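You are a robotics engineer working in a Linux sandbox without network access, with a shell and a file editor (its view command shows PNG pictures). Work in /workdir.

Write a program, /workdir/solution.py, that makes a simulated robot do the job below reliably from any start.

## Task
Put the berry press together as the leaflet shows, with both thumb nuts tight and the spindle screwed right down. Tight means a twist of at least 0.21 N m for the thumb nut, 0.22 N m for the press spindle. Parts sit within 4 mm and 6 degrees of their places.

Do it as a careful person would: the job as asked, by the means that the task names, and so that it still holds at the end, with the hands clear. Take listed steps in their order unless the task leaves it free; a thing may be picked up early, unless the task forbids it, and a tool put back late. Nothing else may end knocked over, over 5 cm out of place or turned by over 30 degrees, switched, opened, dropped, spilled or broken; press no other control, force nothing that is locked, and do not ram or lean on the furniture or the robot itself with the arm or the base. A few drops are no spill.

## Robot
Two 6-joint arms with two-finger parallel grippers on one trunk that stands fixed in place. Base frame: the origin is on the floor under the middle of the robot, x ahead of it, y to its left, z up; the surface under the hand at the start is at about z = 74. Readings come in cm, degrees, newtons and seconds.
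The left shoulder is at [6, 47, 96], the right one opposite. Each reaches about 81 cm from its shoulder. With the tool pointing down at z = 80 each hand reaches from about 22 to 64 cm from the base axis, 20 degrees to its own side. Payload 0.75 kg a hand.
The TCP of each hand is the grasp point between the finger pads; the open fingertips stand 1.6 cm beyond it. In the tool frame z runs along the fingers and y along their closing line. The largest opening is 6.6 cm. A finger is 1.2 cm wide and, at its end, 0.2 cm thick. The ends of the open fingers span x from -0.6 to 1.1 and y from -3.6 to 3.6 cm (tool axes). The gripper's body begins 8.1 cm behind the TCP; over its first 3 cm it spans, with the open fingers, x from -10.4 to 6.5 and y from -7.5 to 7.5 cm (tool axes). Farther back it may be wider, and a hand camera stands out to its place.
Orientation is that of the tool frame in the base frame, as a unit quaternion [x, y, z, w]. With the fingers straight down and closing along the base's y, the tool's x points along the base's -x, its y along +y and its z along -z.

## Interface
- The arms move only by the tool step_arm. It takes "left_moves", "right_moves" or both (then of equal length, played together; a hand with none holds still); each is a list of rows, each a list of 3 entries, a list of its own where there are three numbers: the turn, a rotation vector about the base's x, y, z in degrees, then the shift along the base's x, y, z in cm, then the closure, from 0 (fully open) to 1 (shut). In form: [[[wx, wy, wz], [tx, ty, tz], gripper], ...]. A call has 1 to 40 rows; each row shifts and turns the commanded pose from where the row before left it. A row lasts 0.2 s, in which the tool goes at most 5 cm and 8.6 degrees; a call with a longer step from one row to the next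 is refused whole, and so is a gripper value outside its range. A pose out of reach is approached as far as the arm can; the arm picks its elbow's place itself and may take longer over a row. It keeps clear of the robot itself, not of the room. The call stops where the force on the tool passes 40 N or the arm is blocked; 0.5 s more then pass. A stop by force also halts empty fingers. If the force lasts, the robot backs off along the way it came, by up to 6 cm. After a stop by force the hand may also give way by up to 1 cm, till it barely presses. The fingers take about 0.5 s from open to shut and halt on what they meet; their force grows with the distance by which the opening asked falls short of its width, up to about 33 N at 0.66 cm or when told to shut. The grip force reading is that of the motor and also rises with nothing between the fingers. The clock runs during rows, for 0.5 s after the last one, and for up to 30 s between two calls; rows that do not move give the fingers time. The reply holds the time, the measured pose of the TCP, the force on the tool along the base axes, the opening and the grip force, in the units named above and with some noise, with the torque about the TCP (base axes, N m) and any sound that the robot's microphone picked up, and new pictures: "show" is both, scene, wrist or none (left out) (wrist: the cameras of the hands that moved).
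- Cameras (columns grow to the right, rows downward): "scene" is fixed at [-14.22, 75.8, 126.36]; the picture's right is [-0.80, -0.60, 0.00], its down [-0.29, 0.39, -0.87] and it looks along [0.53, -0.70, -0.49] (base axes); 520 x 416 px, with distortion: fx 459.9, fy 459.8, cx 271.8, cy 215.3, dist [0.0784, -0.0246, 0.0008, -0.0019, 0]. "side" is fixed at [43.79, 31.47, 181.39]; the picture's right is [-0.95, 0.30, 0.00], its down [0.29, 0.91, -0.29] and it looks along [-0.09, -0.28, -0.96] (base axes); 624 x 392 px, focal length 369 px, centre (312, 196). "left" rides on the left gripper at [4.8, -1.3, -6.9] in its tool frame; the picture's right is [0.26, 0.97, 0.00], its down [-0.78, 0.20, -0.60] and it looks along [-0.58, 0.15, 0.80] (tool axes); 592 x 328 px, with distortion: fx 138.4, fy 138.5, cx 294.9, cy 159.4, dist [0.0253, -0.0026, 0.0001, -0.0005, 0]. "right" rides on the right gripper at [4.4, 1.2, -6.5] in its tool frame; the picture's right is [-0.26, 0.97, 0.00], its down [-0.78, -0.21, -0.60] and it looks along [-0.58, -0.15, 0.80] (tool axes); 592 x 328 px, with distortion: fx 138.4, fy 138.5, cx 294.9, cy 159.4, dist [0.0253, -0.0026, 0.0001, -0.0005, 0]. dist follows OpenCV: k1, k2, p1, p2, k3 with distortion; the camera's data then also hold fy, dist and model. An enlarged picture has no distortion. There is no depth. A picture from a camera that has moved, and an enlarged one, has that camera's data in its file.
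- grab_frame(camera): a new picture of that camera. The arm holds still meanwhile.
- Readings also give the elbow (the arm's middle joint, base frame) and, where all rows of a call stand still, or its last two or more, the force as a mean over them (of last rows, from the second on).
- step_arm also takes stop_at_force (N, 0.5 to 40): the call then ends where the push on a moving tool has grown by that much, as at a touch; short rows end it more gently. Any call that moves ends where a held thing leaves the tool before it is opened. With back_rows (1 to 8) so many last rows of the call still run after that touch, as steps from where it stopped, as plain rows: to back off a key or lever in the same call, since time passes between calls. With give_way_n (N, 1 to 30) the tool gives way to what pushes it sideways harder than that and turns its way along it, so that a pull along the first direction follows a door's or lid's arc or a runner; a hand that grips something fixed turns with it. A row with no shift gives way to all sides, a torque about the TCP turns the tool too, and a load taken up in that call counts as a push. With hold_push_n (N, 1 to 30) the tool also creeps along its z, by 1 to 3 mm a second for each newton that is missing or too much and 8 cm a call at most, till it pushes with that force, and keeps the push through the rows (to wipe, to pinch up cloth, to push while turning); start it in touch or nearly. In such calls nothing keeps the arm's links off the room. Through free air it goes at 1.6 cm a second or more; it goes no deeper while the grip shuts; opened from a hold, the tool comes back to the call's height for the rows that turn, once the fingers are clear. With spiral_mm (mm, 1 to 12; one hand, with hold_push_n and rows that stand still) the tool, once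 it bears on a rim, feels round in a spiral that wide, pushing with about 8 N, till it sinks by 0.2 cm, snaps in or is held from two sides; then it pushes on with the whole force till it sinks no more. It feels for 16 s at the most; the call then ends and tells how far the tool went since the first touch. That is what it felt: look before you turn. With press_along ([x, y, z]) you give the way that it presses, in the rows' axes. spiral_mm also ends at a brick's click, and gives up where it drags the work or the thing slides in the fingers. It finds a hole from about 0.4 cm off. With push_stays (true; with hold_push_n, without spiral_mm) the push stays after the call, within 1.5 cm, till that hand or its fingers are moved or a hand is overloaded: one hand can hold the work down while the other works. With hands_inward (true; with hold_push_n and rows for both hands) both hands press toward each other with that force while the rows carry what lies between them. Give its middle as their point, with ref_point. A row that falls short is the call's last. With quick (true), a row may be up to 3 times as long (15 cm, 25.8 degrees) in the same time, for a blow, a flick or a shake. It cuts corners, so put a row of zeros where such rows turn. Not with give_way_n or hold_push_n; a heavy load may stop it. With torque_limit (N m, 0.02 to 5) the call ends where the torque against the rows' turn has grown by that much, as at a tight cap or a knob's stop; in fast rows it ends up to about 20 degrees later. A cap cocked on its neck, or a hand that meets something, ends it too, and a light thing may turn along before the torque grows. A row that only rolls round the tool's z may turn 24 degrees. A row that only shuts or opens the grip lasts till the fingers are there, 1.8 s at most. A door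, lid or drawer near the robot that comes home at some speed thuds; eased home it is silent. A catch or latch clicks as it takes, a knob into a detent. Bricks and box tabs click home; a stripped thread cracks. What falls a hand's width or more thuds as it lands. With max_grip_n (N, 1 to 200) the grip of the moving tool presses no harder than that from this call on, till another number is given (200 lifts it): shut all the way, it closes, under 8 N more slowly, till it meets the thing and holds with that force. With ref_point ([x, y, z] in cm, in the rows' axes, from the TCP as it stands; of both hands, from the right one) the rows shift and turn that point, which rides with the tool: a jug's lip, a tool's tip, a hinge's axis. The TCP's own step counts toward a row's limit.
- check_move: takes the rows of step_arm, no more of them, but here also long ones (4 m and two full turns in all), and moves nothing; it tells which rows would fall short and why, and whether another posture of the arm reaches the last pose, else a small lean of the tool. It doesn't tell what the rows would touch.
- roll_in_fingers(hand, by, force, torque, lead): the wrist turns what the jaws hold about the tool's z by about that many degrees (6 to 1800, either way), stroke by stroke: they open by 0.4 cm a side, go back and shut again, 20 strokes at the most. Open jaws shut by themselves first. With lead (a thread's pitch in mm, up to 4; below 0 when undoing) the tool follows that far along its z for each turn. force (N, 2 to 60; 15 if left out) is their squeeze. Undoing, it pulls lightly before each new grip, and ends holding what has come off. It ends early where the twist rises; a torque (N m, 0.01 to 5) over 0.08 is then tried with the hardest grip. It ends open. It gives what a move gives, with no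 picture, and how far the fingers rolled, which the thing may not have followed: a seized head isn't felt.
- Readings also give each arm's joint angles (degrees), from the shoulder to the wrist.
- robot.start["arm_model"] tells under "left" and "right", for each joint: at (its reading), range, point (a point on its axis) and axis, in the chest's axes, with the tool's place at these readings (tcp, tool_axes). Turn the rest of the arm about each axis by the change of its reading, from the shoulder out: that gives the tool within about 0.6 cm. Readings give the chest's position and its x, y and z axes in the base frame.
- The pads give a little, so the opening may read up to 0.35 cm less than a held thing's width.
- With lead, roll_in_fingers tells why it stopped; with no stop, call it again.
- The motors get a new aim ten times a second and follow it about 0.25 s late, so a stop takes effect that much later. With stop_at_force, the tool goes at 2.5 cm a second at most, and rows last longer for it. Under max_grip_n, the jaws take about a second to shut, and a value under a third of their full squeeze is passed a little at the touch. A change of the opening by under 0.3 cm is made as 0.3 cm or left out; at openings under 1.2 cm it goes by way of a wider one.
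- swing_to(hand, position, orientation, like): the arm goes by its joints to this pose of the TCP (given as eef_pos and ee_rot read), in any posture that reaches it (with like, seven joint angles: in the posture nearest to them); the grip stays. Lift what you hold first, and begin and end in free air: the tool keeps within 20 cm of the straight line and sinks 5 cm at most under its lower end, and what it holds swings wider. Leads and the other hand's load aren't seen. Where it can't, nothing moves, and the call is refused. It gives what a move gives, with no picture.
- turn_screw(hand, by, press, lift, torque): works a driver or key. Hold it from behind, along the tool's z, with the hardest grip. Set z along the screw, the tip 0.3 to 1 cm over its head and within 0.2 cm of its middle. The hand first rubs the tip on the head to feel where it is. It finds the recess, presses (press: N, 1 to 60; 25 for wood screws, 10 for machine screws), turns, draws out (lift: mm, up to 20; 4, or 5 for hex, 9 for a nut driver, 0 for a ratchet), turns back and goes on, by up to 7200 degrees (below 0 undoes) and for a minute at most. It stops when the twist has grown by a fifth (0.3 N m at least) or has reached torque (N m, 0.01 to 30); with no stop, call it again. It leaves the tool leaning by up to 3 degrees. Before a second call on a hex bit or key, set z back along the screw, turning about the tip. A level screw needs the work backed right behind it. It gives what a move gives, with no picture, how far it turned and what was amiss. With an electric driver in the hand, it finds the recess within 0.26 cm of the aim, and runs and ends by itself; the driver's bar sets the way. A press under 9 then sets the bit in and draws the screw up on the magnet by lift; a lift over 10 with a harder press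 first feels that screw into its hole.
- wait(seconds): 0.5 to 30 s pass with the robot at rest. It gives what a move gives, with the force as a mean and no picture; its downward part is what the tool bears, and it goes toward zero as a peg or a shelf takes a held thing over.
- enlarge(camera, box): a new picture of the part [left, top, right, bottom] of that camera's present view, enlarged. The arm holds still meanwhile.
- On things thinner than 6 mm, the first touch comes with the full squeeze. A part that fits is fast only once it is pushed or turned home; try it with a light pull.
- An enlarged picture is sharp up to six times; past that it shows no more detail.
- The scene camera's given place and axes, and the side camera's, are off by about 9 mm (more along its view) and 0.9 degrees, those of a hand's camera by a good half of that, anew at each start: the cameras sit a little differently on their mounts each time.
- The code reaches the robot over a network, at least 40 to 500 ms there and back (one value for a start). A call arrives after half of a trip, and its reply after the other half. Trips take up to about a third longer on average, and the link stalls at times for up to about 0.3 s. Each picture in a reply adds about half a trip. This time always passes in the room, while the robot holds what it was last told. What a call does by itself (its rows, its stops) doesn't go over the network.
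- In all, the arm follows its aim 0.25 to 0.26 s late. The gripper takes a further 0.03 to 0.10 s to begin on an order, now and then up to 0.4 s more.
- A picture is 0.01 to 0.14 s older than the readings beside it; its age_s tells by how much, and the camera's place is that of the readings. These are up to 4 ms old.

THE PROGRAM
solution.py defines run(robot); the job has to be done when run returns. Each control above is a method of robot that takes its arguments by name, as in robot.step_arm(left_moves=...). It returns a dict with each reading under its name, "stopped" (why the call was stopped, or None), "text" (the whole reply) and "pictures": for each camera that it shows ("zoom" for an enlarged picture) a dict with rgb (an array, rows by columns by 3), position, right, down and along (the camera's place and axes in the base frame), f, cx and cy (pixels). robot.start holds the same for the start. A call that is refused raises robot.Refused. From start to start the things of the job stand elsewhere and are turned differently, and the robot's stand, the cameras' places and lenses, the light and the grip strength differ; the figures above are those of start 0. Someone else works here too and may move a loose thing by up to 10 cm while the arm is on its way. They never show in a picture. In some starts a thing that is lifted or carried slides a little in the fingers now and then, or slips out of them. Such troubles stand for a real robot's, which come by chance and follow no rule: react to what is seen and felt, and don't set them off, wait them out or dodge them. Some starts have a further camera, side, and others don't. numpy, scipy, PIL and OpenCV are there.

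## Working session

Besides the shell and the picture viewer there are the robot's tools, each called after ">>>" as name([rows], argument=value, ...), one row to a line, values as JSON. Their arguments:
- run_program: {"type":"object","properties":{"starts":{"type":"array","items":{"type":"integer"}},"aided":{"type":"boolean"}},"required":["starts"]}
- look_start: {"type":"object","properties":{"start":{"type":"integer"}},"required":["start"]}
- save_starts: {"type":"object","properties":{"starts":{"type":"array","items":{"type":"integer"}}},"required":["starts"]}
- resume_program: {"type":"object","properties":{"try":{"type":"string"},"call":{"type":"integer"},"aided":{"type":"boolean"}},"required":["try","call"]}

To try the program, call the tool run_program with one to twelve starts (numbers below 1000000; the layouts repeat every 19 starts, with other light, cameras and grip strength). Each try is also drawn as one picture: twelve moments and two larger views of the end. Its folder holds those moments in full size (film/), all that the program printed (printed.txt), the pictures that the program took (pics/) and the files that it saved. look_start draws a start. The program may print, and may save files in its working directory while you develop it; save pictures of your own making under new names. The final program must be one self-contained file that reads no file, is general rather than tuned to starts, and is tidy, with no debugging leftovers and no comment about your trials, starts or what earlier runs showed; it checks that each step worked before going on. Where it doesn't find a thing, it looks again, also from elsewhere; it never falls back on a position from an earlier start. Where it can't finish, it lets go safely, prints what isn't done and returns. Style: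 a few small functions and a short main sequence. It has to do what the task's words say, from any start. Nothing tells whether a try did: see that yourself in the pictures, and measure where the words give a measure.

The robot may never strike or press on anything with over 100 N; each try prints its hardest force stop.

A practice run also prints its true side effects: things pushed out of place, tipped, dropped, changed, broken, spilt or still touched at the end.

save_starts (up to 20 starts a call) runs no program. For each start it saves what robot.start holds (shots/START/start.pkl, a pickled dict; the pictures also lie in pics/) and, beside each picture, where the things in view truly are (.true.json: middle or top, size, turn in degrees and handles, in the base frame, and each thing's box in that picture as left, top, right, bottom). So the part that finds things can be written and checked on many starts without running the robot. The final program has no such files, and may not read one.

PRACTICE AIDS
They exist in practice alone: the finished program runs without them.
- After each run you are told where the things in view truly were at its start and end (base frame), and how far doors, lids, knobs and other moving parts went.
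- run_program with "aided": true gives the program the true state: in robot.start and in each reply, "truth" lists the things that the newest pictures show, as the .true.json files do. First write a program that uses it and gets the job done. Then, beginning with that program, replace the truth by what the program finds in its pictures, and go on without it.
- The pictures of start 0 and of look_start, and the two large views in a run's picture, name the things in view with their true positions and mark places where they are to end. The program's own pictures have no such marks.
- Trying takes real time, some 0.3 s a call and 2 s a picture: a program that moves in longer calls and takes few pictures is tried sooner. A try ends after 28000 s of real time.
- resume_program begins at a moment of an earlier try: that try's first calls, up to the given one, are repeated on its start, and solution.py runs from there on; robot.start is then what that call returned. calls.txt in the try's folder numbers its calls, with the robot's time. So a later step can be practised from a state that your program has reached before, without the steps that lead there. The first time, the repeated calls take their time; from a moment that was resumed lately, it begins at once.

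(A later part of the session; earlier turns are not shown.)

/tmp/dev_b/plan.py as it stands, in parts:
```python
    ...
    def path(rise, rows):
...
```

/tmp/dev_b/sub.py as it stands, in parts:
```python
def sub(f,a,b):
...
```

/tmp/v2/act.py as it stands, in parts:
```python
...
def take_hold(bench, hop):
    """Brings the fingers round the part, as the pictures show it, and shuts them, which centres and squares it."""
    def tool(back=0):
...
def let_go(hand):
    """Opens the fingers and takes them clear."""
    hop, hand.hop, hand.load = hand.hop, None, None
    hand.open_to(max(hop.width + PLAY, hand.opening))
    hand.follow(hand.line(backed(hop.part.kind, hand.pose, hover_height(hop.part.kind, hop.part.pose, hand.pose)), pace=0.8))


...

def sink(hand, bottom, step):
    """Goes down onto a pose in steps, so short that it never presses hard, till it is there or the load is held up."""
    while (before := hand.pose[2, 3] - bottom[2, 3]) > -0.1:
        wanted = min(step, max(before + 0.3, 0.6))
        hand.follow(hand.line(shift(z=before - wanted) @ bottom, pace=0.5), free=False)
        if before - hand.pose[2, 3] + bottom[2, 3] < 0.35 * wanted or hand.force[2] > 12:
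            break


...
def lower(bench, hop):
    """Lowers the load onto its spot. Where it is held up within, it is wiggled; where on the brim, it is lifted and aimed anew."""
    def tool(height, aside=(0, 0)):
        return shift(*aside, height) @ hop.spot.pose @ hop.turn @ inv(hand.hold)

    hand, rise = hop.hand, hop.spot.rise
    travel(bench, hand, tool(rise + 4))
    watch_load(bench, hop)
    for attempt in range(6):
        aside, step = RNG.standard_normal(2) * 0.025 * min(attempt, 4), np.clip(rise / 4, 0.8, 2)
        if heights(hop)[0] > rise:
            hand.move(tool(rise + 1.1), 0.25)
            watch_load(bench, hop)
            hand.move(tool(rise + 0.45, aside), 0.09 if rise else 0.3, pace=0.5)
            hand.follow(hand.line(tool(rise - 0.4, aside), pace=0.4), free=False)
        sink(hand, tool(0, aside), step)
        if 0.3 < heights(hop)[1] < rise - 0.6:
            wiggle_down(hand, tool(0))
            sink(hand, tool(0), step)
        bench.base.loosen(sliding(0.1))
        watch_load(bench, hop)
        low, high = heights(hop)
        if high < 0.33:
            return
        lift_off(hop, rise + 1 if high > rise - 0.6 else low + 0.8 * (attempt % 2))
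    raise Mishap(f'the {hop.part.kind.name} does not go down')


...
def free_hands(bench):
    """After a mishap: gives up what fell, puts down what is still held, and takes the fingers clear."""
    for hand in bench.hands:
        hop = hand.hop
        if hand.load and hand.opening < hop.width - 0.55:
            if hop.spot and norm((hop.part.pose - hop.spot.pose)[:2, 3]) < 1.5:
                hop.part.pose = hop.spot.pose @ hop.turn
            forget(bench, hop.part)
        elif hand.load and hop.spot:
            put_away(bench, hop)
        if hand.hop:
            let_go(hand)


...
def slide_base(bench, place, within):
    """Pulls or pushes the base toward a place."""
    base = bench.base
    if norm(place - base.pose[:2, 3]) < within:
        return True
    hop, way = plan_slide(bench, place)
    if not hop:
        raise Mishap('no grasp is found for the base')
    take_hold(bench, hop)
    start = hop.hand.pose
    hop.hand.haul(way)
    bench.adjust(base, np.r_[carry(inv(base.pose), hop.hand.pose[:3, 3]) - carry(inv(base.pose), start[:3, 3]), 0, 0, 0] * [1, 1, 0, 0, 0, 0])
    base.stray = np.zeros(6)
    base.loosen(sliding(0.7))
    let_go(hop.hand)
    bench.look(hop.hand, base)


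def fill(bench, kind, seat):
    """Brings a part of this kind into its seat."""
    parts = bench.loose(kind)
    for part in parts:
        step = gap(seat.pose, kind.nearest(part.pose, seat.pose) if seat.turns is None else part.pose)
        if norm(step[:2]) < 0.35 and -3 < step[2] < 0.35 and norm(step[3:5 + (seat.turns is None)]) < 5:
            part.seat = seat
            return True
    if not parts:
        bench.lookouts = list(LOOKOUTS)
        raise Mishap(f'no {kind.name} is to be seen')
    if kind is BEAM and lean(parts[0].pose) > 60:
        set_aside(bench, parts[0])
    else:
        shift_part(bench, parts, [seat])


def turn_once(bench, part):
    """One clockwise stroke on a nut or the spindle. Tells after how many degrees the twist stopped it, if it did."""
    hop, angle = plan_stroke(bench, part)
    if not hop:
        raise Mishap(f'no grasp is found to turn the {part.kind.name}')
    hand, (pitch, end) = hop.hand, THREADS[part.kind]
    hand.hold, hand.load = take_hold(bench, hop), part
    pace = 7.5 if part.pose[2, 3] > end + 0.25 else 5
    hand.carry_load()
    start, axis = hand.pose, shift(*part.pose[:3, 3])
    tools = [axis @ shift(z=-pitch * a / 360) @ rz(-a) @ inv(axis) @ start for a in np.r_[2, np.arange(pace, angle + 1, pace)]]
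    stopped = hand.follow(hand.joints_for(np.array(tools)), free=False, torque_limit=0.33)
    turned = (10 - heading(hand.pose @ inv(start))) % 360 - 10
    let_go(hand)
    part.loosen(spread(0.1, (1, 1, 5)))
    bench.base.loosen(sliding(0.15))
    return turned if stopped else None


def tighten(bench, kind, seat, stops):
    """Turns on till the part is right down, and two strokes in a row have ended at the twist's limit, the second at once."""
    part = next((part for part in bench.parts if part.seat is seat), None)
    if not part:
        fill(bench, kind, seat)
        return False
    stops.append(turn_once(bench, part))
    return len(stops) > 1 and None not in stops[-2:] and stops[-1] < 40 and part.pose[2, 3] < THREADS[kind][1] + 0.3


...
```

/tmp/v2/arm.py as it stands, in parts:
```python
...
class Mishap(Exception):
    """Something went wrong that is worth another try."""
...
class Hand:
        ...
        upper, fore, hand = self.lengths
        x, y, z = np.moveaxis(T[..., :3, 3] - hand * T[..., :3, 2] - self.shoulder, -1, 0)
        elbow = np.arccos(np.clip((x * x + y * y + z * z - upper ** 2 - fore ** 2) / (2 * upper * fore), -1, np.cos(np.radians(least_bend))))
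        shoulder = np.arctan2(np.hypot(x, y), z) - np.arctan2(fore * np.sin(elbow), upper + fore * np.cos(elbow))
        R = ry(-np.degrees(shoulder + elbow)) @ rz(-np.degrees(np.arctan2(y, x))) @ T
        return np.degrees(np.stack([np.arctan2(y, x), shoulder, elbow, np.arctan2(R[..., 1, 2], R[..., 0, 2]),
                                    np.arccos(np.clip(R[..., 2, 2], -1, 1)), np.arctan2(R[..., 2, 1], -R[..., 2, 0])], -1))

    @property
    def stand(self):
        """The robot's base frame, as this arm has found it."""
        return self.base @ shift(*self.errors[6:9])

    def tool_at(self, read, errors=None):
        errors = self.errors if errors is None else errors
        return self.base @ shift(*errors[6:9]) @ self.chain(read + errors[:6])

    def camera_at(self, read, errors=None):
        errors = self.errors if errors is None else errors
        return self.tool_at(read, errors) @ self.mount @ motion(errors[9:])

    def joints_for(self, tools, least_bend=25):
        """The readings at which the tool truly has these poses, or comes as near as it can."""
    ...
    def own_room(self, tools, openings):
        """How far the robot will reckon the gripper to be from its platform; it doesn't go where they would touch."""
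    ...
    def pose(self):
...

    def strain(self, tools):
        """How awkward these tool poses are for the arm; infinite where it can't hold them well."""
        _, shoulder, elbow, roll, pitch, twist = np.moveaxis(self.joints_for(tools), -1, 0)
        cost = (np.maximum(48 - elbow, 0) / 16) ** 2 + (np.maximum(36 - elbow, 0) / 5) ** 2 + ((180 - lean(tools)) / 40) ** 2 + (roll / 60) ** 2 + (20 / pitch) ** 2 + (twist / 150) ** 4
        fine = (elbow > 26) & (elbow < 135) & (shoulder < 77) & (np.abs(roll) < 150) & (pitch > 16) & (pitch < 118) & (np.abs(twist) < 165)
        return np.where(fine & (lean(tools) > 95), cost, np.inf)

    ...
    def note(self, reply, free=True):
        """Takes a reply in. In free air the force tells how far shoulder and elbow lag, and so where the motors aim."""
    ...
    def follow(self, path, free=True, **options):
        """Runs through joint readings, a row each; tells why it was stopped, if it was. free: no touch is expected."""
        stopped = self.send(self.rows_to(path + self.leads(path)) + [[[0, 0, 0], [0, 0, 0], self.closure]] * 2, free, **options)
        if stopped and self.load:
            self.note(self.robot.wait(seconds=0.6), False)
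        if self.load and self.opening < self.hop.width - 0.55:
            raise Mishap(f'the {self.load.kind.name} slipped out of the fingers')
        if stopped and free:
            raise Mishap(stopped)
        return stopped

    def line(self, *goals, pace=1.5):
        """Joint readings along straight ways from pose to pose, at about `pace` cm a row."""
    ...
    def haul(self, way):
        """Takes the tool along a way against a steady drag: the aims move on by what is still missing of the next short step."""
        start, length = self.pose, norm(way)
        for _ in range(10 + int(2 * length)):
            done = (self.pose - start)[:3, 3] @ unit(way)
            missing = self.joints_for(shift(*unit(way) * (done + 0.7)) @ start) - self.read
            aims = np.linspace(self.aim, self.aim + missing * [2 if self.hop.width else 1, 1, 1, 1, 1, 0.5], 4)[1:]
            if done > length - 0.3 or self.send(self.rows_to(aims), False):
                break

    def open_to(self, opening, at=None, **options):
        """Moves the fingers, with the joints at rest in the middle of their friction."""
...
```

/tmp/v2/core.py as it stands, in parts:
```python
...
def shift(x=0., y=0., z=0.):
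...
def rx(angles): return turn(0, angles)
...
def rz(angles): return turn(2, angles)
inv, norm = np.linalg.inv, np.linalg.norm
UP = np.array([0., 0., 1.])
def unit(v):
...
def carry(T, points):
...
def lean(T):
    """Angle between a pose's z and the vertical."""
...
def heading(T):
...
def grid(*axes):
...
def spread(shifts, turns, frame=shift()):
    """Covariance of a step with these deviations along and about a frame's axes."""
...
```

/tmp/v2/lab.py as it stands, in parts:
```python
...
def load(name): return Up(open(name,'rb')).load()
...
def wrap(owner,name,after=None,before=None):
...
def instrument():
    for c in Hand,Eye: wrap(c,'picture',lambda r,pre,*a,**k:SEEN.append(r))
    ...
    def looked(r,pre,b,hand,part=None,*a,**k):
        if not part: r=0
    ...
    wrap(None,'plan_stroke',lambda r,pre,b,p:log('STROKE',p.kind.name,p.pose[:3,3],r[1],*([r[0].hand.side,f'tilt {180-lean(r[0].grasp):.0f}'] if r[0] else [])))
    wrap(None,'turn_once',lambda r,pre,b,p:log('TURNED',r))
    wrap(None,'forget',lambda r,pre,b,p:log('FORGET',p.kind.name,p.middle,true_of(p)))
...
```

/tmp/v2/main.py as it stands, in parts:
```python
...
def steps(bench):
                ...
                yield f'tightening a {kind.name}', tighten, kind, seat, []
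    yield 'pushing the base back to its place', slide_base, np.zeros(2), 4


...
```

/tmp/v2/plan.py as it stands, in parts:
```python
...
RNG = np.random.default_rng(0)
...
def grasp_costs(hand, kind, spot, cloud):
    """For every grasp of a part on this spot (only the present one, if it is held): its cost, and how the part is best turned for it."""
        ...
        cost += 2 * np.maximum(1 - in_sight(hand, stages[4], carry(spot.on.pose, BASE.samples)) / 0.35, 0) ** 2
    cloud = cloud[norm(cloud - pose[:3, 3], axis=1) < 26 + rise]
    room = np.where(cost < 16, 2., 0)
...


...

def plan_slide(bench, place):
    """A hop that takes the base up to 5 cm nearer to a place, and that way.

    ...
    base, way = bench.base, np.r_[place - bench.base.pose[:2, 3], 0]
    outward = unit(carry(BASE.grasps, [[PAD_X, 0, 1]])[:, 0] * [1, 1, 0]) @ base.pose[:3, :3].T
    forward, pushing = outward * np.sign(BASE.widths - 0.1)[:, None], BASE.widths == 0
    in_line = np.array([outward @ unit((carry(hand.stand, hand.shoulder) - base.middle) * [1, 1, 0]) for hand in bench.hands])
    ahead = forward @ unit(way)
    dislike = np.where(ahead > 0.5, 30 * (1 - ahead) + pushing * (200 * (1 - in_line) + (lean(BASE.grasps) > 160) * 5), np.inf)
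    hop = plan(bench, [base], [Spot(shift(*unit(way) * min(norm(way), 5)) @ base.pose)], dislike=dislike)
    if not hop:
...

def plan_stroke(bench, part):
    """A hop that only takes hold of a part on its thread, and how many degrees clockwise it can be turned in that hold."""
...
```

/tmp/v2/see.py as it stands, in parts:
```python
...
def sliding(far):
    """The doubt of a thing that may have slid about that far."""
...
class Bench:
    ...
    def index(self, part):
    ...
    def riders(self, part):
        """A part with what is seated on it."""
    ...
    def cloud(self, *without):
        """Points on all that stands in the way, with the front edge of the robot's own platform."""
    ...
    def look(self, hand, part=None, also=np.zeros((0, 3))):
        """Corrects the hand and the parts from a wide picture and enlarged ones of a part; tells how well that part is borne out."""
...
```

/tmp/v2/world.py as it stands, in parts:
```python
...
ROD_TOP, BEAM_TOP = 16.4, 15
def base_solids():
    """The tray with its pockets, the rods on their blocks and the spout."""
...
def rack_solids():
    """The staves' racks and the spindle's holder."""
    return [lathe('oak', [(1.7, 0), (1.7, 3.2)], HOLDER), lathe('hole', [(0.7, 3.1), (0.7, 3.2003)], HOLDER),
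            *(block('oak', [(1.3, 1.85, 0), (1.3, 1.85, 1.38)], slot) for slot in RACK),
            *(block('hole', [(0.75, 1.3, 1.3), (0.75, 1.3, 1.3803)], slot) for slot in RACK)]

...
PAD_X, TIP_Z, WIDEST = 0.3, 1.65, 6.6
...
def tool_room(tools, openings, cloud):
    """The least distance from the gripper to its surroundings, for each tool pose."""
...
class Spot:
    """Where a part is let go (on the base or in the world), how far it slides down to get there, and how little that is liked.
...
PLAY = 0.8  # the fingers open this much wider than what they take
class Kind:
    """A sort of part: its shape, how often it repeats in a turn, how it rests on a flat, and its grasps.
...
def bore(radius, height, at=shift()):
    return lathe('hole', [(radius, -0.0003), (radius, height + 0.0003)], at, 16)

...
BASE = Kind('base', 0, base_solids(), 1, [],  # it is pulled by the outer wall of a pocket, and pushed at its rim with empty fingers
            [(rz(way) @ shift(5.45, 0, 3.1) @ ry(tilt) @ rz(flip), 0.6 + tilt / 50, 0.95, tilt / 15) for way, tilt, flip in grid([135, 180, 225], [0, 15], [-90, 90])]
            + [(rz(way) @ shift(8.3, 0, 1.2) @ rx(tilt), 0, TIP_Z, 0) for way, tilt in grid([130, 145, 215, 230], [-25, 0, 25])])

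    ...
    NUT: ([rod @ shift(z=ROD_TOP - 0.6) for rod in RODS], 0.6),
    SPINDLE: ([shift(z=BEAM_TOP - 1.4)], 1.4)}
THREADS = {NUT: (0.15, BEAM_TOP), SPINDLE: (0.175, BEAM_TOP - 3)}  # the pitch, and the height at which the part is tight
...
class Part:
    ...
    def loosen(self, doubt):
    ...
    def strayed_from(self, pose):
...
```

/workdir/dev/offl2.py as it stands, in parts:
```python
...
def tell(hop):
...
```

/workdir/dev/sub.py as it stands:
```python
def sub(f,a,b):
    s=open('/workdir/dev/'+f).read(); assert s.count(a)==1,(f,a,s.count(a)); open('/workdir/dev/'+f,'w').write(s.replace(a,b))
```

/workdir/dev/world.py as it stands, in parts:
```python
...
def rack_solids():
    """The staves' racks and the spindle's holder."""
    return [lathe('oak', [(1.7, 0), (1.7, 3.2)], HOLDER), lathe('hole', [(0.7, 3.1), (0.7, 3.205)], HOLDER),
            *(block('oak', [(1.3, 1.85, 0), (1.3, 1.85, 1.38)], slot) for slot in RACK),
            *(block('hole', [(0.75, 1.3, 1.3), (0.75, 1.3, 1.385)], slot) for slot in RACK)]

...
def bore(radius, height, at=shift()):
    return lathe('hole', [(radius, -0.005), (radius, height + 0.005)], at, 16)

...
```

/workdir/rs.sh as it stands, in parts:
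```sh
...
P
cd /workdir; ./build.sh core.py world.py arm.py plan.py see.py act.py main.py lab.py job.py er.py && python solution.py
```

View /workdir/runs/037_start55/film.png

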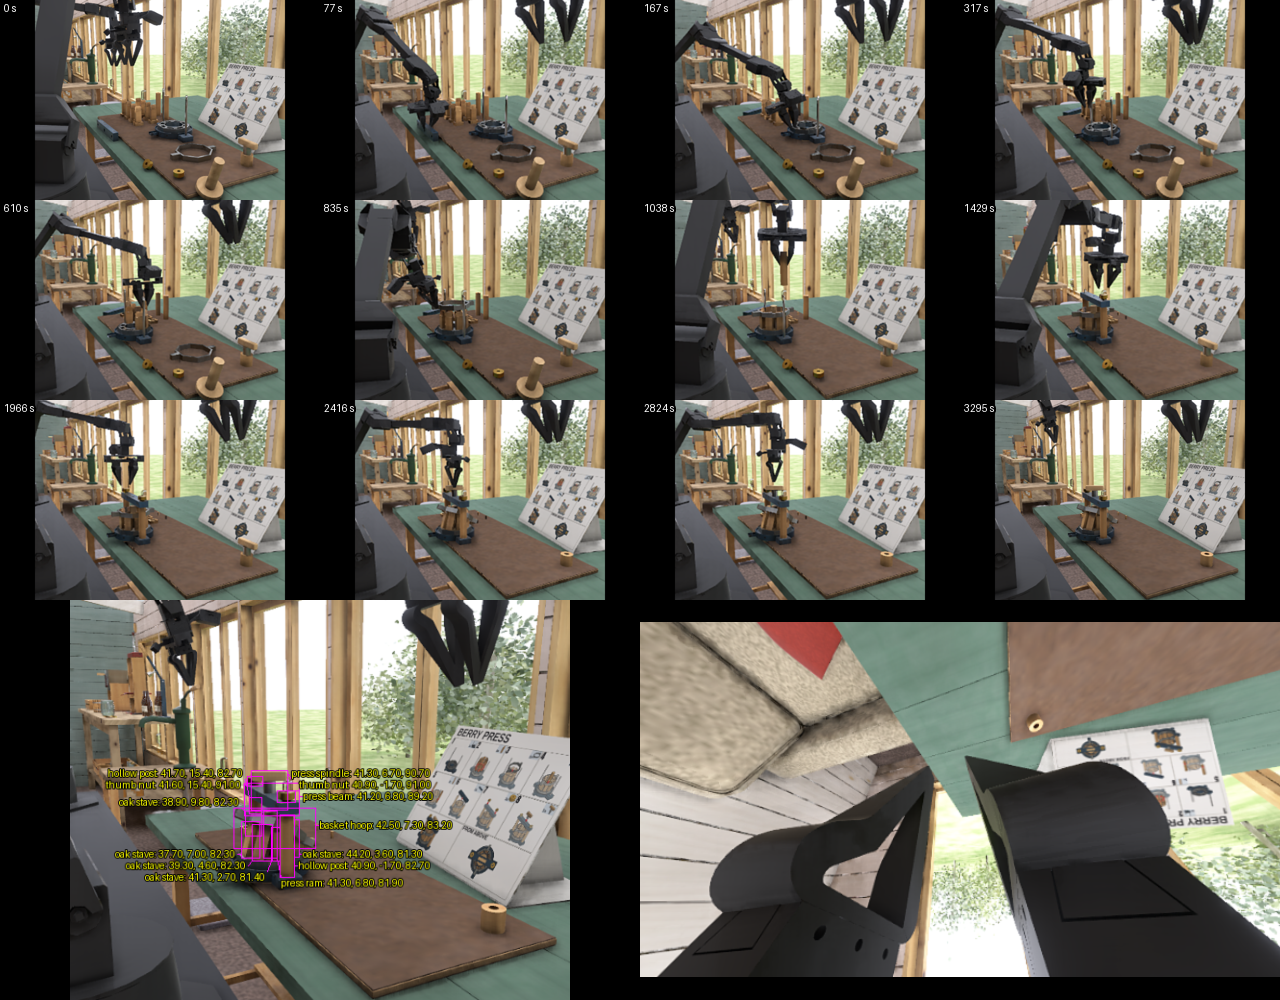

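```bash
cd /workdir/dev; cat > /tmp/ed1.py <<'P'
import sys; sys.path.insert(0,'/workdir/dev')
from sub import sub
sub('world.py','[(radius, -0.005), (radius, height + 0.005)]','[(radius, -0.0003), (radius, height + 0.0003)]')
sub('world.py','(0.7, 3.205)','(0.7, 3.2003)')
sub('world.py','(0.75, 1.3, 1.385)','(0.75, 1.3, 1.3803)')
sub('world.py','SPINDLE: ([shift(z=BEAM_TOP - 1.4)], 1.4)}','SPINDLE: ([shift(z=BEAM_TOP - 2)], 2)}')
# sink
sub('act.py','''def sink(hand, bottom, step):
    """Goes down onto a pose in steps, so short that it never presses hard, till it is there or the load is held up."""
    while (before := hand.pose[2, 3] - bottom[2, 3]) > -0.1:
        wanted = min(step, max(before + 0.3, 0.6))
''','''def sink(hand, bottom, rise):
    """Goes down onto a pose in steps, so short that it never presses hard, till it is there or the load is held up."""
    while (before := hand.pose[2, 3] - bottom[2, 3]) > -0.1:
        wanted = min(np.clip((rise - before) / 3, 0.8, 2), max(before + 0.3, 0.6))
''')
sub('act.py','''Where it is held up within, it is wiggled; where on the brim, it is lifted and aimed anew."""''','''Where it is held up within, it is wiggled; where on the brim, it is lifted and aimed anew,
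    in turn nearer to and farther from the fixed camera, which is the direction that the pictures tell least well."""''')
sub('act.py','''    for attempt in range(6):
        aside, step = RNG.standard_normal(2) * 0.025 * min(attempt, 4), np.clip(rise / 4, 0.8, 2)
''','''    for attempt, farther in enumerate((0, 0, 0.12, -0.12, 0.25, -0.25, 0)):
        aside = farther * unit((hop.spot.pose - bench.eye.pose)[:2, 3]) + RNG.standard_normal(2) * 0.025 * min(attempt, 2)
''')
sub('act.py','sink(hand, tool(0, aside), step)','sink(hand, tool(0, aside), rise)')
sub('act.py','sink(hand, tool(0), step)','sink(hand, tool(0), rise)')
sub('act.py','hand.open_to(max(hop.width + PLAY, hand.opening))','hand.open_to(np.clip(hop.width + PLAY, hand.opening, hand.opening + PLAY + 0.4))')
# fill
sub('act.py','''def fill(bench, kind, seat):
    """Brings a part of this kind into its seat."""''','''def fill(bench, kind, seat, deeper=0.55):
    """Brings a part of this kind into its seat, where it may lie that much deeper."""''')
sub('act.py','-3 < step[2] < 0.35','-deeper < step[2] < 0.35')
sub('act.py','''        fill(bench, kind, seat)
        return False
    stops.append(turn_once(bench, part))
''','''        fill(bench, kind, seat, 1.3)
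        return False
    stops.append(turn_once(bench, part, 270 if set(stops[-2:]) <= {None} else 60))
''')
a=open('act.py').read(); i=a.index('def turn_once'); j=a.index('def tighten')
a=a[:i]+'''def turn_once(bench, part, most):
    """One clockwise stroke on a nut or the spindle. Tells after how many degrees the twist stopped it, if it did."""
    def screwed(angle):
        return axis @ shift(z=-pitch * angle / 360) @ rz(-angle) @ inv(axis)

    hop, angle = plan_stroke(bench, part)
    if not hop:
        raise Mishap(f'no grasp is found to turn the {part.kind.name}')
    hand, (pitch, end) = hop.hand, THREADS[part.kind]
    hold, start = take_hold(bench, hop), hand.pose
    axis, pace = shift(*(start @ hold)[:3, 3]), 7.5 if part.pose[2, 3] > end + 0.25 else 5
    tools = [screwed(a) @ start for a in np.r_[2, np.arange(pace, min(angle, most) + 1, pace)]]
    stopped = hand.follow(hand.joints_for(np.array(tools)), free=False, torque_limit=0.29)
    turned, held = (10 - heading(hand.pose @ inv(start))) % 360 - 10, hand.holding
    part.pose = part.pose @ shift(z=-pitch * turned / 360) @ rz(-turned)
    let_go(hand)
    part.loosen(spread(0.1, (1, 1, 6 if held else 30)))
    bench.base.loosen(sliding(0.15 if held else 0.7))
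    return turned if stopped and held else None


'''+a[j:]
open('act.py','w').write(a)
sub('act.py','if hand.load and hand.opening < hop.width - 0.55:\n            if hop.spot and norm(','if hand.load and not hand.holding:\n            if norm(')
sub('act.py','elif hand.load and hop.spot:','elif hand.load:')
sub('arm.py','''        if stopped and self.load:
            self.note(self.robot.wait(seconds=0.6), False)
        if self.load and self.opening < self.hop.width - 0.55:
''','''        if stopped and self.hop:
            self.note(self.robot.wait(seconds=0.6), False)
        if self.load and not self.holding:
''')
sub('arm.py','''    def strain(self, tools):''','''    @property
    def holding(self):
        return self.opening > self.hop.width - 0.55

    def strain(self, tools):''')
sub('arm.py','''against a steady drag: the aims move on by what is still missing of the next short step."""
        start, length = self.pose, norm(way)
        for _ in range(10 + int(2 * length)):
            done = (self.pose - start)[:3, 3] @ unit(way)
            missing = self.joints_for(shift(*unit(way) * (done + 0.7)) @ start) - self.read
''','''against a steady drag: the aims move on by what is still missing of the next short step.
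        Fingers that push ease off upward where they bear down, which would add to the drag."""
        start, length = self.pose, norm(way)
        self.follow(self.line(shift(*unit(way) * 0.5) @ start), False)
        for _ in range(10 + int(2 * length)):
            moved = (self.pose - start)[:3, 3]
            done, rise = moved @ unit(way), 0 if self.hop.width else np.clip(moved[2] + 0.04 * self.force[2], -0.3, 1)
            missing = self.joints_for(shift(*unit(way) * (done + 0.7) + rise * UP) @ start) - self.read
''')
sub('plan.py','def plan_slide(bench, place):','def plan_slide(bench, place, whim):')
sub('plan.py','@ base.pose)], dislike=dislike)','@ base.pose)], whim, dislike)')
sub('act.py','plan_slide(bench, place)','plan_slide(bench, place, 4 * bench.mishaps)')
sub('act.py','''    start = hop.hand.pose
    hop.hand.haul(way)
''','''    start, before = hop.hand.pose, base.pose
    hop.hand.haul(way)
''')
sub('act.py','''    bench.look(hop.hand, base)
''','''    bench.look(hop.hand, base)
    if base.strayed_from(before) < 0.3:
        raise Mishap('the base does not move')
''')
sub('lab.py',"wrap(None,'turn_once',lambda r,pre,b,p:","wrap(None,'turn_once',lambda r,pre,b,p,m:")
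P
python /tmp/ed1.py; cat offl2.py | head -60; cat o16.py
```

```text
import os; os.environ['OMP_NUM_THREADS']=os.environ['OPENBLAS_NUM_THREADS']='1'
from offl import *
from see import *
class Fake:
    def __init__(s,n): s.start=pickle.load(open(f'/workdir/shots/{n}/start.pkl','rb'))
def parts_of(s):
    out=[Part(BASE,shift(),0)]
    for t in truth(s):
        k=KIND[t['name']]; c=np.array(t['centre'])-[*B[s],75.2]; R=rz(t['yaw']+(90 if k in(HOOP,BEAM) else 0))
        if k is SPINDLE and t['tilt']: R=R@rx(t['tilt'])
        elif t['tilt']: R=(rx(t['tilt']*-np.sign(c[1])) if abs(c[1])>38 else ry(-t['tilt']))@R
        out.append(Part(k,shift(*c)@R@shift(*-k.model.middle),0))
    return out
def bench_of(s):
    b=Bench.__new__(Bench); base=shift(-B[s][0],-B[s][1],-75.2); b.hands=[Hand(Fake(s),h,base) for h in('left','right')]; b.parts=parts_of(s); b.base=b.parts[0]
    b.seats={kind: [Spot(place, rise, on=b.base, turns=ANY_WAY if kind is SPINDLE else None) for place in places] for kind, (places, rise) in SEATS.items()}
    return b
def tell(hop):
    if hop is None: return ' NONE'
    part=hop.part; u,v=part.pose@hop.grasp,(hop.spot.pose@hop.turn)@hop.grasp; q=hop.hand.joints_for(v)
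    return f" {hop.hand.side[0].upper()}{hop.width*10:.0f}/{180-lean(u):.0f}"+(f">{180-lean(v):.0f}" if abs(lean(u)-lean(v))>3 else '')+(f"e{q[2]:.0f}" if q[2]<33 else '')+(f"p{q[4]:.0f}" if q[4]<25 else '')
if __name__=='__main__':
 only=[a for a in sys.argv[1:] if not a.isdigit()]
 for s in (int(a) for a in sys.argv[1:] if a.isdigit()):
    t0=time.time(); b=bench_of(s); stops,blockers,way=way_in(b); line=f'{s} {B[s]} {stops[0]} {stops[1]}'
    for p in blockers:
        hop=plan(b,[p],free_places(b,p.kind,p.kind.parks[0][0] if lean(p.pose)<60 or p.kind is not BEAM else BEAM.grounded(ry(45)),np.vstack([b.cloud(p),np.c_[way,np.ones(len(way))]]),0)); line+=' '+p.kind.name+tell(hop)
        if hop: p.pose=hop.spot.pose@hop.turn
    def slide(place,within):
        t=''
        for _ in range(6):
            if norm(place-b.base.pose[:2,3])<within: break
            hop,w=plan_slide(b,place); t+=tell(hop)+f'{w[:2]}'
            if not hop: break
            for p in b.riders(b.base): p.pose=shift(*w)@p.pose
        return t
    line+=' BASE'+slide(stops[0],1)+slide(stops[1],1)
    for kind,seats in b.seats.items():
        if not only or kind.name in only:
          line+=f' {kind.name.upper()}:'
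          for seat in filling_order(b,kind):
            for n in range(5):
              parts=b.loose(kind); goals=[seat]
              if kind is BEAM and lean(parts[0].pose)>60: goals=free_places(b,BEAM,BEAM.grounded(ry(45)),b.cloud(*parts),0)
              hop=plan(b,parts,goals); line+=tell(hop)
              if hop is None: break
              part=hop.part; part.pose=(hop.spot.pose@hop.turn)
              if hop.spot is seat: part.seat=hop.spot; line+=f'#{seats.index(hop.spot)}'; break
              elif hop.spot in goals: part.pose=shift(*part.middle[:2])@rz(np.degrees(np.arctan2(-part.pose[0,1],part.pose[1,1])))
        for x,p in zip([x for x in seats if not any(p.seat is x for p in b.parts)],b.loose(kind)): p.seat,p.pose=x,x.pose
    line+=' BACK'+slide(np.zeros(2),4)
    print(line,f'{time.time()-t0:.0f}s',flush=True)
import sys; from lab import *
n,b,*_=load('/workdir/runs/'+sys.argv[1]); kind=KINDS[sys.argv[2]]; seat=b.seats[kind][0]; part=b.loose(kind)[0]
for h in b.hands:
    c,t=grasp_costs(h,kind,seat,b.cloud(part)); c0,_=grasp_costs(h,kind,Spot(part.pose),b.cloud(part))
    print(h.side,'seat',[(float(kind.widths[g]),int(180-lean(kind.grasps[g])),round(float(c[g]),1)) for g in np.flatnonzero(np.isfinite(c))])
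    print(h.side,'source',[(float(kind.widths[g]),int(180-lean(kind.grasps[g])),round(float(c0[g]),1)) for g in np.flatnonzero(np.isfinite(c0))])
for k in range(5):
    hop=plan(b,[part],[seat]); 
    if not hop: break
    part.pose=hop.spot.pose@hop.turn; print(hop.hand.side,hop.width,part.middle,heading(part.pose@rx(-90)))
    if hop.spot is seat: break
```

```bash
cd /workdir/dev; sed -i 's/plan_slide(b,place)/plan_slide(b,place,0)/' offl2.py; cat > o29.py <<'P'
import sys; from lab import *
n,b,*_=load('/workdir/runs/'+sys.argv[1]); print(b.base.pose[:2,3],b.stand[:3,3])
g=np.flatnonzero(BASE.widths==0); cloud=b.cloud(*b.riders(b.base)); print(len(g))
tip=carry(BASE.grasps[g],[[PAD_X,0,1]])[:,0]; ways=np.degrees(np.arctan2(tip[:,1],tip[:,0]))%360
for h in b.hands:
    c,_=grasp_costs(h,BASE,Spot(b.base.pose),b.cloud(b.base)); tools=b.base.pose@BASE.grasps[g]
    print(h.side,[(int(w),int(180-lean(BASE.grasps[k])),round(float(c[k]),1)) for w,k in zip(ways,g) if np.isfinite(c[k])])
    st=h.strain(tools); ok=st<14
    print('   strain ok',[(int(w),int(180-lean(t)),round(float(r),1),round(float(o),1)) for w,t,r,o in zip(ways[ok],tools[ok],tool_room(tools[ok],.8,b.cloud(b.base)),h.own_room(tools[ok],np.full(ok.sum(),.8))) if r>0])
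P
python o29.py 037_start46/ck1014.pkl; (python offl2.py 0 1 2 3 4 5 6 7 8 9 spindle > /tmp/o1.txt 2>&1 &); python offl2.py 10 11 12 13 14 15 16 17 18 spindle > /tmp/o2.txt 2>&1; sleep 20; cat /tmp/o1.txt /tmp/o2.txt | sed 's/.*SPINDLE/SP/' | cut -c1-200
```

```text
[-3.08  2.71] [-40.82  -1.85 -75.09]
284
left []
   strain ok [(128, 44, 0.1, 2.4)]
right []
   strain ok [(231, 43, 0.1, 1.2), (230, 22, 0.0, 1.6), (230, 44, 0.5, 0.4)]
SP: R22/15>75#0 BACK 3s
SP: R18/0 R22/22>68#0 BACK L0/38[ 3.3 -3.7] 6s
SP: R18/0 R22/15>75#0 BACK R0/38p21[3.3 3.7] 5s
SP: R22/15>75#0 BACK 3s
SP: R15/22#0 BACK 1s
SP: R22/15>75#0 BACK 3s
SP: R15/8#0 BACK R0/38p21[3.3 3.7] R0/38p22[3.3 3.7] 3s
SP: R18/0 L22/15>75#0 BACK 5s
SP: R15/22#0 BACK 1s
SP: R18/0 R22/15>75#0 BACK 5s
SP: R18/0 L22/15>75#0 BACK 5s
SP: R15/30#0 BACK L0/22p23[ 4.1 -2.9] 1s
SP: R15/8#0 BACK R0/38[3.3 3.7] 1s
SP: R22/15>75#0 BACK R0/38[3.3 3.7] 3s
SP: R22/23>45 R22/15>75#0 BACK L0/38[ 3.3 -3.7] L0/22[ 4.1 -2.9] R0/22[4.1 2.9] 6s
SP: R22/15>75#0 BACK 3s
SP: R22/6>15 R22/15>75#0 BACK 5s
SP: R15/30#0 BACK L0/38[ 3.3 -3.7] L0/22[ 4.1 -2.9] R0/22[4.1 2.9] 3s
SP: R18/0 R22/15>75#0 BACK 5s
```

```bash
cd /workdir/dev; cat > o30.py <<'P'
import sys; from lab import *
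import collections
K=Kind('base',0,base_solids(),1,[],[(rz(way) @ shift(8.3, 0, 1.2) @ rz(spin)@ rx(tilt), 0, TIP_Z, way*1e6+(tilt+50)*1e3+spin) for way, tilt,spin in grid([115,122,130,137,145,152,160], [-40,-25,-12, 0,12, 25,40],[0,45,90,135])])
for a in sys.argv[1:]:
    n,b,*_=load('/workdir/runs/'+a); print(a,b.base.pose[:2,3])
    for h in b.hands[:1]:
        c,_=grasp_costs(h,K,Spot(b.base.pose),b.cloud(b.base)); c2,_=grasp_costs(h,K,Spot(shift(3.5,-3.5)@b.base.pose),b.cloud(*b.riders(b.base))); c=c+c2
        o=np.argsort(c)[:14]
        print(h.side,np.isfinite(c).sum(),[(int(K.costs[k]//1e6),int(K.costs[k]%1e6//1e3-50),int(K.costs[k]%1e3),int(180-lean(K.grasps[k])),round(float(c[k]),1)) for k in o if np.isfinite(c[k])])
P
ls ../runs/037_start52/ck* ../runs/037_start50/ck* | tr '\n' ' ' | sed 's/..\/runs\/037_//g'; echo; python o30.py 037_start46/ck1014.pkl
```

```text
start50/ck1045.pkl start50/ck1075.pkl start50/ck1210.pkl start50/ck1251.pkl start50/ck162.pkl start50/ck216.pkl start50/ck248.pkl start50/ck307.pkl start50/ck368.pkl start50/ck38.pkl start50/ck402.pkl start50/ck461.pkl start50/ck493.pkl start50/ck525.pkl start50/ck561.pkl start50/ck602.pkl start50/ck670.pkl start50/ck709.pkl start50/ck743.pkl start50/ck79.pkl start50/ck899.pkl start50/ck929.pkl start50/ck99.pkl start52/ck1075.pkl start52/ck1132.pkl start52/ck1266.pkl start52/ck152.pkl start52/ck1869.pkl start52/ck190.pkl start52/ck222.pkl start52/ck255.pkl start52/ck287.pkl start52/ck319.pkl start52/ck352.pkl start52/ck384.pkl start52/ck416.pkl start52/ck449.pkl start52/ck482.pkl start52/ck517.pkl start52/ck555.pkl start52/ck590.pkl start52/ck628.pkl start52/ck659.pkl start52/ck70.pkl start52/ck894.pkl start52/ck960.pkl 
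037_start46/ck1014.pkl [-3.08  2.71]
left 63 [(160, 12, 135, 19, 2.2), (145, 25, 135, 25, 3.7), (160, 12, 135, 25, 3.8), (137, 12, 90, 19, 3.8), (137, 25, 135, 25, 3.8), (152, 12, 135, 19, 4.1), (137, 25, 135, 26, 4.4), (145, 25, 135, 26, 4.5), (152, 25, 90, 25, 5.0), (130, 25, 135, 25, 5.6), (160, 25, 90, 26, 6.1), (137, 25, 135, 26, 6.2), (137, 25, 135, 28, 6.3), (145, 25, 90, 25, 6.4)]
```

```bash
cd /workdir/dev; cat > /tmp/ed2.py <<'P'
import sys; sys.path.insert(0,'/workdir/dev')
from sub import sub
sub('world.py','''+ [(rz(way) @ shift(8.3, 0, 1.2) @ rx(tilt), 0, TIP_Z, 0) for way, tilt in grid([130, 145, 215, 230], [-25, 0, 25])])''',
'''+ [(rz(way) @ shift(8.3, 0, 1.2) @ rz(spin) @ rx(tilt), 0, TIP_Z, abs(spin) / 45) for way, spin, tilt in grid([130, 145, 215, 230], [-45, 0, 45], [-25, 0, 25])])''')
sub('plan.py','''    outward = unit(carry(BASE.grasps, [[PAD_X, 0, 1]])[:, 0] * [1, 1, 0]) @ base.pose[:3, :3].T
''','''    tools = base.pose @ BASE.grasps
    outward = unit((carry(tools, [[PAD_X, 0, 1]])[:, 0] - base.pose[:3, 3]) * [1, 1, 0])
''')
sub('plan.py','''    ahead = forward @ unit(way)
    dislike = np.where(ahead > 0.5, 30 * (1 - ahead) + pushing * (200 * (1 - in_line) + (lean(BASE.grasps) > 160) * 5), np.inf)
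''','''    ahead, steep = forward @ unit(way), np.maximum((tools[:, :3, 2] * outward).sum(1) + 0.45, 0)
    dislike = np.where(ahead > 0.5, 30 * (1 - ahead) + pushing * (200 * (1 - in_line) + 25 * steep), np.inf)
''')
sub('main.py','np.zeros(2), 4\n','np.zeros(2), 4.2\n')
P
python /tmp/ed2.py; cat > o31.py <<'P'
from offl2 import *
from lab import load
for a in sys.argv[1:]:
    n,b,*_=load('/workdir/runs/'+a); t=''; t0=time.time(); p0=b.base.pose[:2,3]
    for _ in range(6):
        if norm(b.base.pose[:2,3])<3.5: break
        hop,w=plan_slide(b,np.zeros(2),0); t+=tell(hop)+f'{w[:2]}'
        if not hop: break
        T=b.base.pose@hop.grasp; t+=f'room{tool_room(T[None],0.8,b.cloud(b.base))[0]:.1f} spin{BASE.costs[np.abs(BASE.grasps - hop.grasp).sum((1, 2)).argmin()]:.0f}'
        for p in b.riders(b.base): p.pose=shift(*w)@p.pose
    print(a,p0,t,f'{time.time()-t0:.0f}s')
P
python o31.py 037_start46/ck1014.pkl 037_start52/ck1266.pkl 037_start50/ck1210.pkl 037_start55/ck1201.pkl; time python -c "import world; print(len(world.BASE.grasps))"
```

```text
037_start46/ck1014.pkl [-3.08  2.71]  NONE[ 3.08 -2.71] 0s
037_start52/ck1266.pkl [-13.55   5.35]  L0/30[ 3.63 -3.44]room0.5 spin1 L0/38[ 3.65 -3.41]room0.8 spin1 R0/38[3.93 3.09]room0.8 spin1 0s
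037_start50/ck1210.pkl [-5.74 -3.45]  R0/38[3.48 3.59]room-0.6 spin0 0s
037_start55/ck1201.pkl [-14.22   4.78]  L0/30[ 3.19 -3.85]room0.4 spin1 L0/38[ 3.21 -3.83]room0.8 spin1 R0/38[3.46 3.61]room0.8 spin1 L0/38[ 4.08 -2.86]room0.7 spin1 0s
823
real	0m0.695s
user	0m0.869s
sys	0m0.029s
```

```bash
cd /workdir/dev; cat > /tmp/ed3.py <<'P'
import sys; sys.path.insert(0,'/workdir/dev')
from sub import sub
sub('world.py','''0, TIP_Z, abs(spin) / 45) for way, spin, tilt in grid([130, 145, 215, 230], [-45, 0, 45], [-25, 0, 25])])''',
'''0, TIP_Z, abs(np.sin(np.radians(spin))))
               for way, spin, tilt in grid([130, 145, 215, 230], range(0, 360, 45), [-25, 0, 25])])''')
sub('plan.py','< 26 + rise]','< 25 + rise + norm(kind.model.high[:2])]')
P
python /tmp/ed3.py; python o31.py 037_start46/ck1014.pkl 037_start52/ck1266.pkl 037_start50/ck1210.pkl 037_start55/ck1201.pkl; time python -c "import world; print(len(world.BASE.grasps))"; (python offl2.py 0 1 2 3 4 5 6 7 8 9 > /tmp/o1.txt 2>&1 &); python offl2.py 10 11 12 13 14 15 16 17 18 > /tmp/o2.txt 2>&1; sleep 45; cat /tmp/o1.txt /tmp/o2.txt | sed 's/STAVE:.*HOOP/HOOP/; s/#.//g' | cut -c1-330; grep -c NONE /tmp/o1.txt /tmp/o2.txt
```

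```text
037_start46/ck1014.pkl [-3.08  2.71]  L0/37[ 3.27 -3.78]room0.7 spin1 0s
037_start52/ck1266.pkl [-13.55   5.35]  L0/38[ 3.65 -3.41]room0.7 spin1 L0/38[ 3.65 -3.41]room0.8 spin1 R0/29[3.85 3.19]room0.8 spin1 1s
037_start50/ck1210.pkl [-5.74 -3.45]  R0/38[3.5  3.57]room0.7 spin1 0s
037_start55/ck1201.pkl [-14.22   4.78]  L0/30[ 3.19 -3.85]room0.4 spin1 L0/38[ 3.21 -3.83]room0.8 spin1 R0/38[3.46 3.61]room0.8 spin1 L0/29[ 3.97 -2.93]room0.8 spin1 1s
1959
0 (45, 7) [-0.  0.] [-2.  2.] BASE L6/7[-2.  2.] HOOP: R14/0 L14/0 RAM: R24/38 POST: L24/22 L24/0 BEAM: L32/8 NUT: R28/22 R28/0 L28/0 SPINDLE: R22/15>75 BACK 15s
1 (45, 2) [-2.  0.] [-5.5  3.5] beam L32/0 BASE L6/8[-2. -0.] L6/7[-3.5  3.5] HOOP: R14/15 RAM: R24/22 POST: L24/22 L24/0 BEAM: L32/0 NUT: R28/8>30 R28/8>45 SPINDLE: R18/0 R22/22>68 BACK L0/38[ 3.3 -3.7] 16s
2 (50, -8) [-2. -0.] [-5. -3.] BASE R6/0[-2.  0.] R6/7[-3. -3.] HOOP: R14/0 RAM: R24/16>8 POST: L24/30 L24/15 R24/0 BEAM: R32/30 NUT: R28/2>22 R28/0 SPINDLE: R18/0 R22/15>75 BACK R0/38[3.3 3.7] 32s
3 (40, -8) [-0.  0.] [-0.  0.] BASE HOOP: R14/0 RAM: R24/0 POST: L24/22 L24/0 R24/0 BEAM: L32/15 R32/0 NUT: R28/15 R28/15 SPINDLE: R22/15>75 BACK 29s
4 (40, 2) [-0.  0.] [-2.5  2.5] BASE L6/7[-2.5  2.5] HOOP: R14/7 RAM: R24/22 POST: L24/22 L24/0 BEAM: L32/15 NUT: R28/7 R28/15 R28/45 SPINDLE: R15/22 BACK 13s
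5 (40, 2) [-0.  0.] [-2.5  2.5] BASE L6/7[-2.5  2.5] HOOP: R14/7 RAM: R24/22 POST: L24/22 L24/0 BEAM: L32/0 NUT: R28/0 R28/30 R28/45 SPINDLE: R22/15>75 BACK 15s
6 (55, -3) [-0. -0.] [-9. -9.] ram R24/0 BASE R9/17[-3.5 -3.5] R6/7[-3.5 -3.5] R6/7[-1.9 -1.9] HOOP: R14/9>0 RAM: R24/8 POST: L24/38 L24/15 R24/15 BEAM: L32/0 R32/0 NUT: R28/2>22 R28/0 SPINDLE: R15/8 BACK R0/38[3.3 3.7] R0/38[3.3 3.7] 34s
7 (45, 7) [-0.  0.] [-2.  2.] BASE L6/7[-2.  2.] HOOP: R14/0 L14/8 RAM: R24/21>45 POST: L24/22 L24/0 BEAM: L32/18>0 NUT: L28/15 R28/0 L28/0 SPINDLE: R18/0 L22/15>75 BACK 19s
8 (40, 2) [-0.  0.] [-2.5  2.5] BASE L6/7[-2.5  2.5] HOOP: R14/8 RAM: R24/11>22 POST: L24/22 L24/0 BEAM: L32/0 NUT: R28/0 R28/18>68 SPINDLE: R15/22 BACK 14s
9 (45, -13) [-0.  0.] [-0.  0.] BASE HOOP: R14/0 RAM: R24/0 POST: L24/38 L24/8 R24/0 BEAM: L32/0 R32/0 NUT: R28/15 R28/3>52 SPINDLE: R18/0 R22/15>75 BACK 32s
10 (45, 7) [-0.  0.] [-2.  2.] BASE L6/7[-2.  2.] HOOP: R14/0 L14/8 RAM: R24/31>45 POST: L24/22 L24/0 BEAM: L32/0 NUT: L28/15 R28/0 L28/0 SPINDLE: R18/0 L22/15>75 BACK 18s
11 (45, 2) [-2.5  0. ] [-6.   3.5] BASE L6/8[-2.5 -0. ] L6/7[-3.5  3.5] HOOP: R14/15 RAM: R24/9>22 POST: L24/22 L24/0 BEAM: L32/32>0 NUT: R28/8 R28/8 L28/8 SPINDLE: R15/30 BACK L0/38[ 3.3 -3.7] 16s
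12 (45, -3) [-2. -0.] [-5. -3.] BASE R6/8[-2.  0.] R6/7[-3. -3.] HOOP: R14/0 RAM: R24/8 POST: L24/15 L24/0 R24/0 BEAM: L32/30 NUT: R28/1>22 R28/0 SPINDLE: R15/8 BACK R0/38[3.3 3.7] 23s
13 (45, -3) [-2. -0.] [-5. -3.] BASE R6/0[-2.  0.] R6/7[-3. -3.] HOOP: R14/0 RAM: R24/8 POST: L24/15 L24/0 R24/0 BEAM: R32/30 NUT: R28/22 R28/0 SPINDLE: R22/15>75 BACK R0/38[3.3 3.7] 25s
14 (55, 2) [-9.  0.] [-14.   5.] beam L32/0 BASE L9/21[-5. -0.] L6/15[-4. -0.] L6/7[-3.5  3.5] L6/7[-1.5  1.5] HOOP: R14/22e33 RAM: R24/30 POST: L24/22 L24/15 BEAM: L32/0 NUT: R28/0>22 R28/7 L28/8 SPINDLE: R22/23>45 R22/15>75 BACK L0/38[ 3.3 -3.7] L0/38[ 3.3 -3.7] R0/38[3.3 3.7] L0/29[ 4.1 -2.8] 19s
15 (40, -8) [-0.  0.] [-0.  0.] BASE HOOP: R14/0 RAM: R24/0 POST: L24/22 L24/0 R24/0 BEAM: L32/38 NUT: R28/15 R28/15 SPINDLE: R22/15>75 BACK 27s
16 (45, -13) [-0.  0.] [-0.  0.] BASE HOOP: R14/0 RAM: R24/0 POST: L24/38 L24/8 R24/8 BEAM: R32/22 NUT: R28/15 R28/0 SPINDLE: R22/6>15 R22/15>75 BACK 30s
17 (55, 2) [-9.  0.] [-14.   5.] beam L20/2>45 BASE L9/21[-5. -0.] L6/15[-4. -0.] L6/7[-3.5  3.5] L6/7[-1.5  1.5] HOOP: R14/22e33 RAM: R24/9>30 POST: L24/22 L24/15 BEAM: L32/45>0 NUT: R28/15 R28/0>52p24 SPINDLE: R15/30 BACK L0/38[ 3.3 -3.7] L0/38[ 3.3 -3.7] R0/38[3.3 3.7] L0/29[ 4.1 -2.8] 17s
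18 (45, -8) [-0. -0.] [-1.5 -1.5] BASE R6/7[-1.5 -1.5] HOOP: R14/0 RAM: R24/7 POST: L24/30 L24/0 R24/0 BEAM: L20/3>45 R32/22 NUT: R28/5>30 R28/0 SPINDLE: R18/0 R22/15>75 BACK 31s
/tmp/o1.txt:0
/tmp/o2.txt:0
real	0m1.008s
user	0m1.161s
sys	0m0.048s
```

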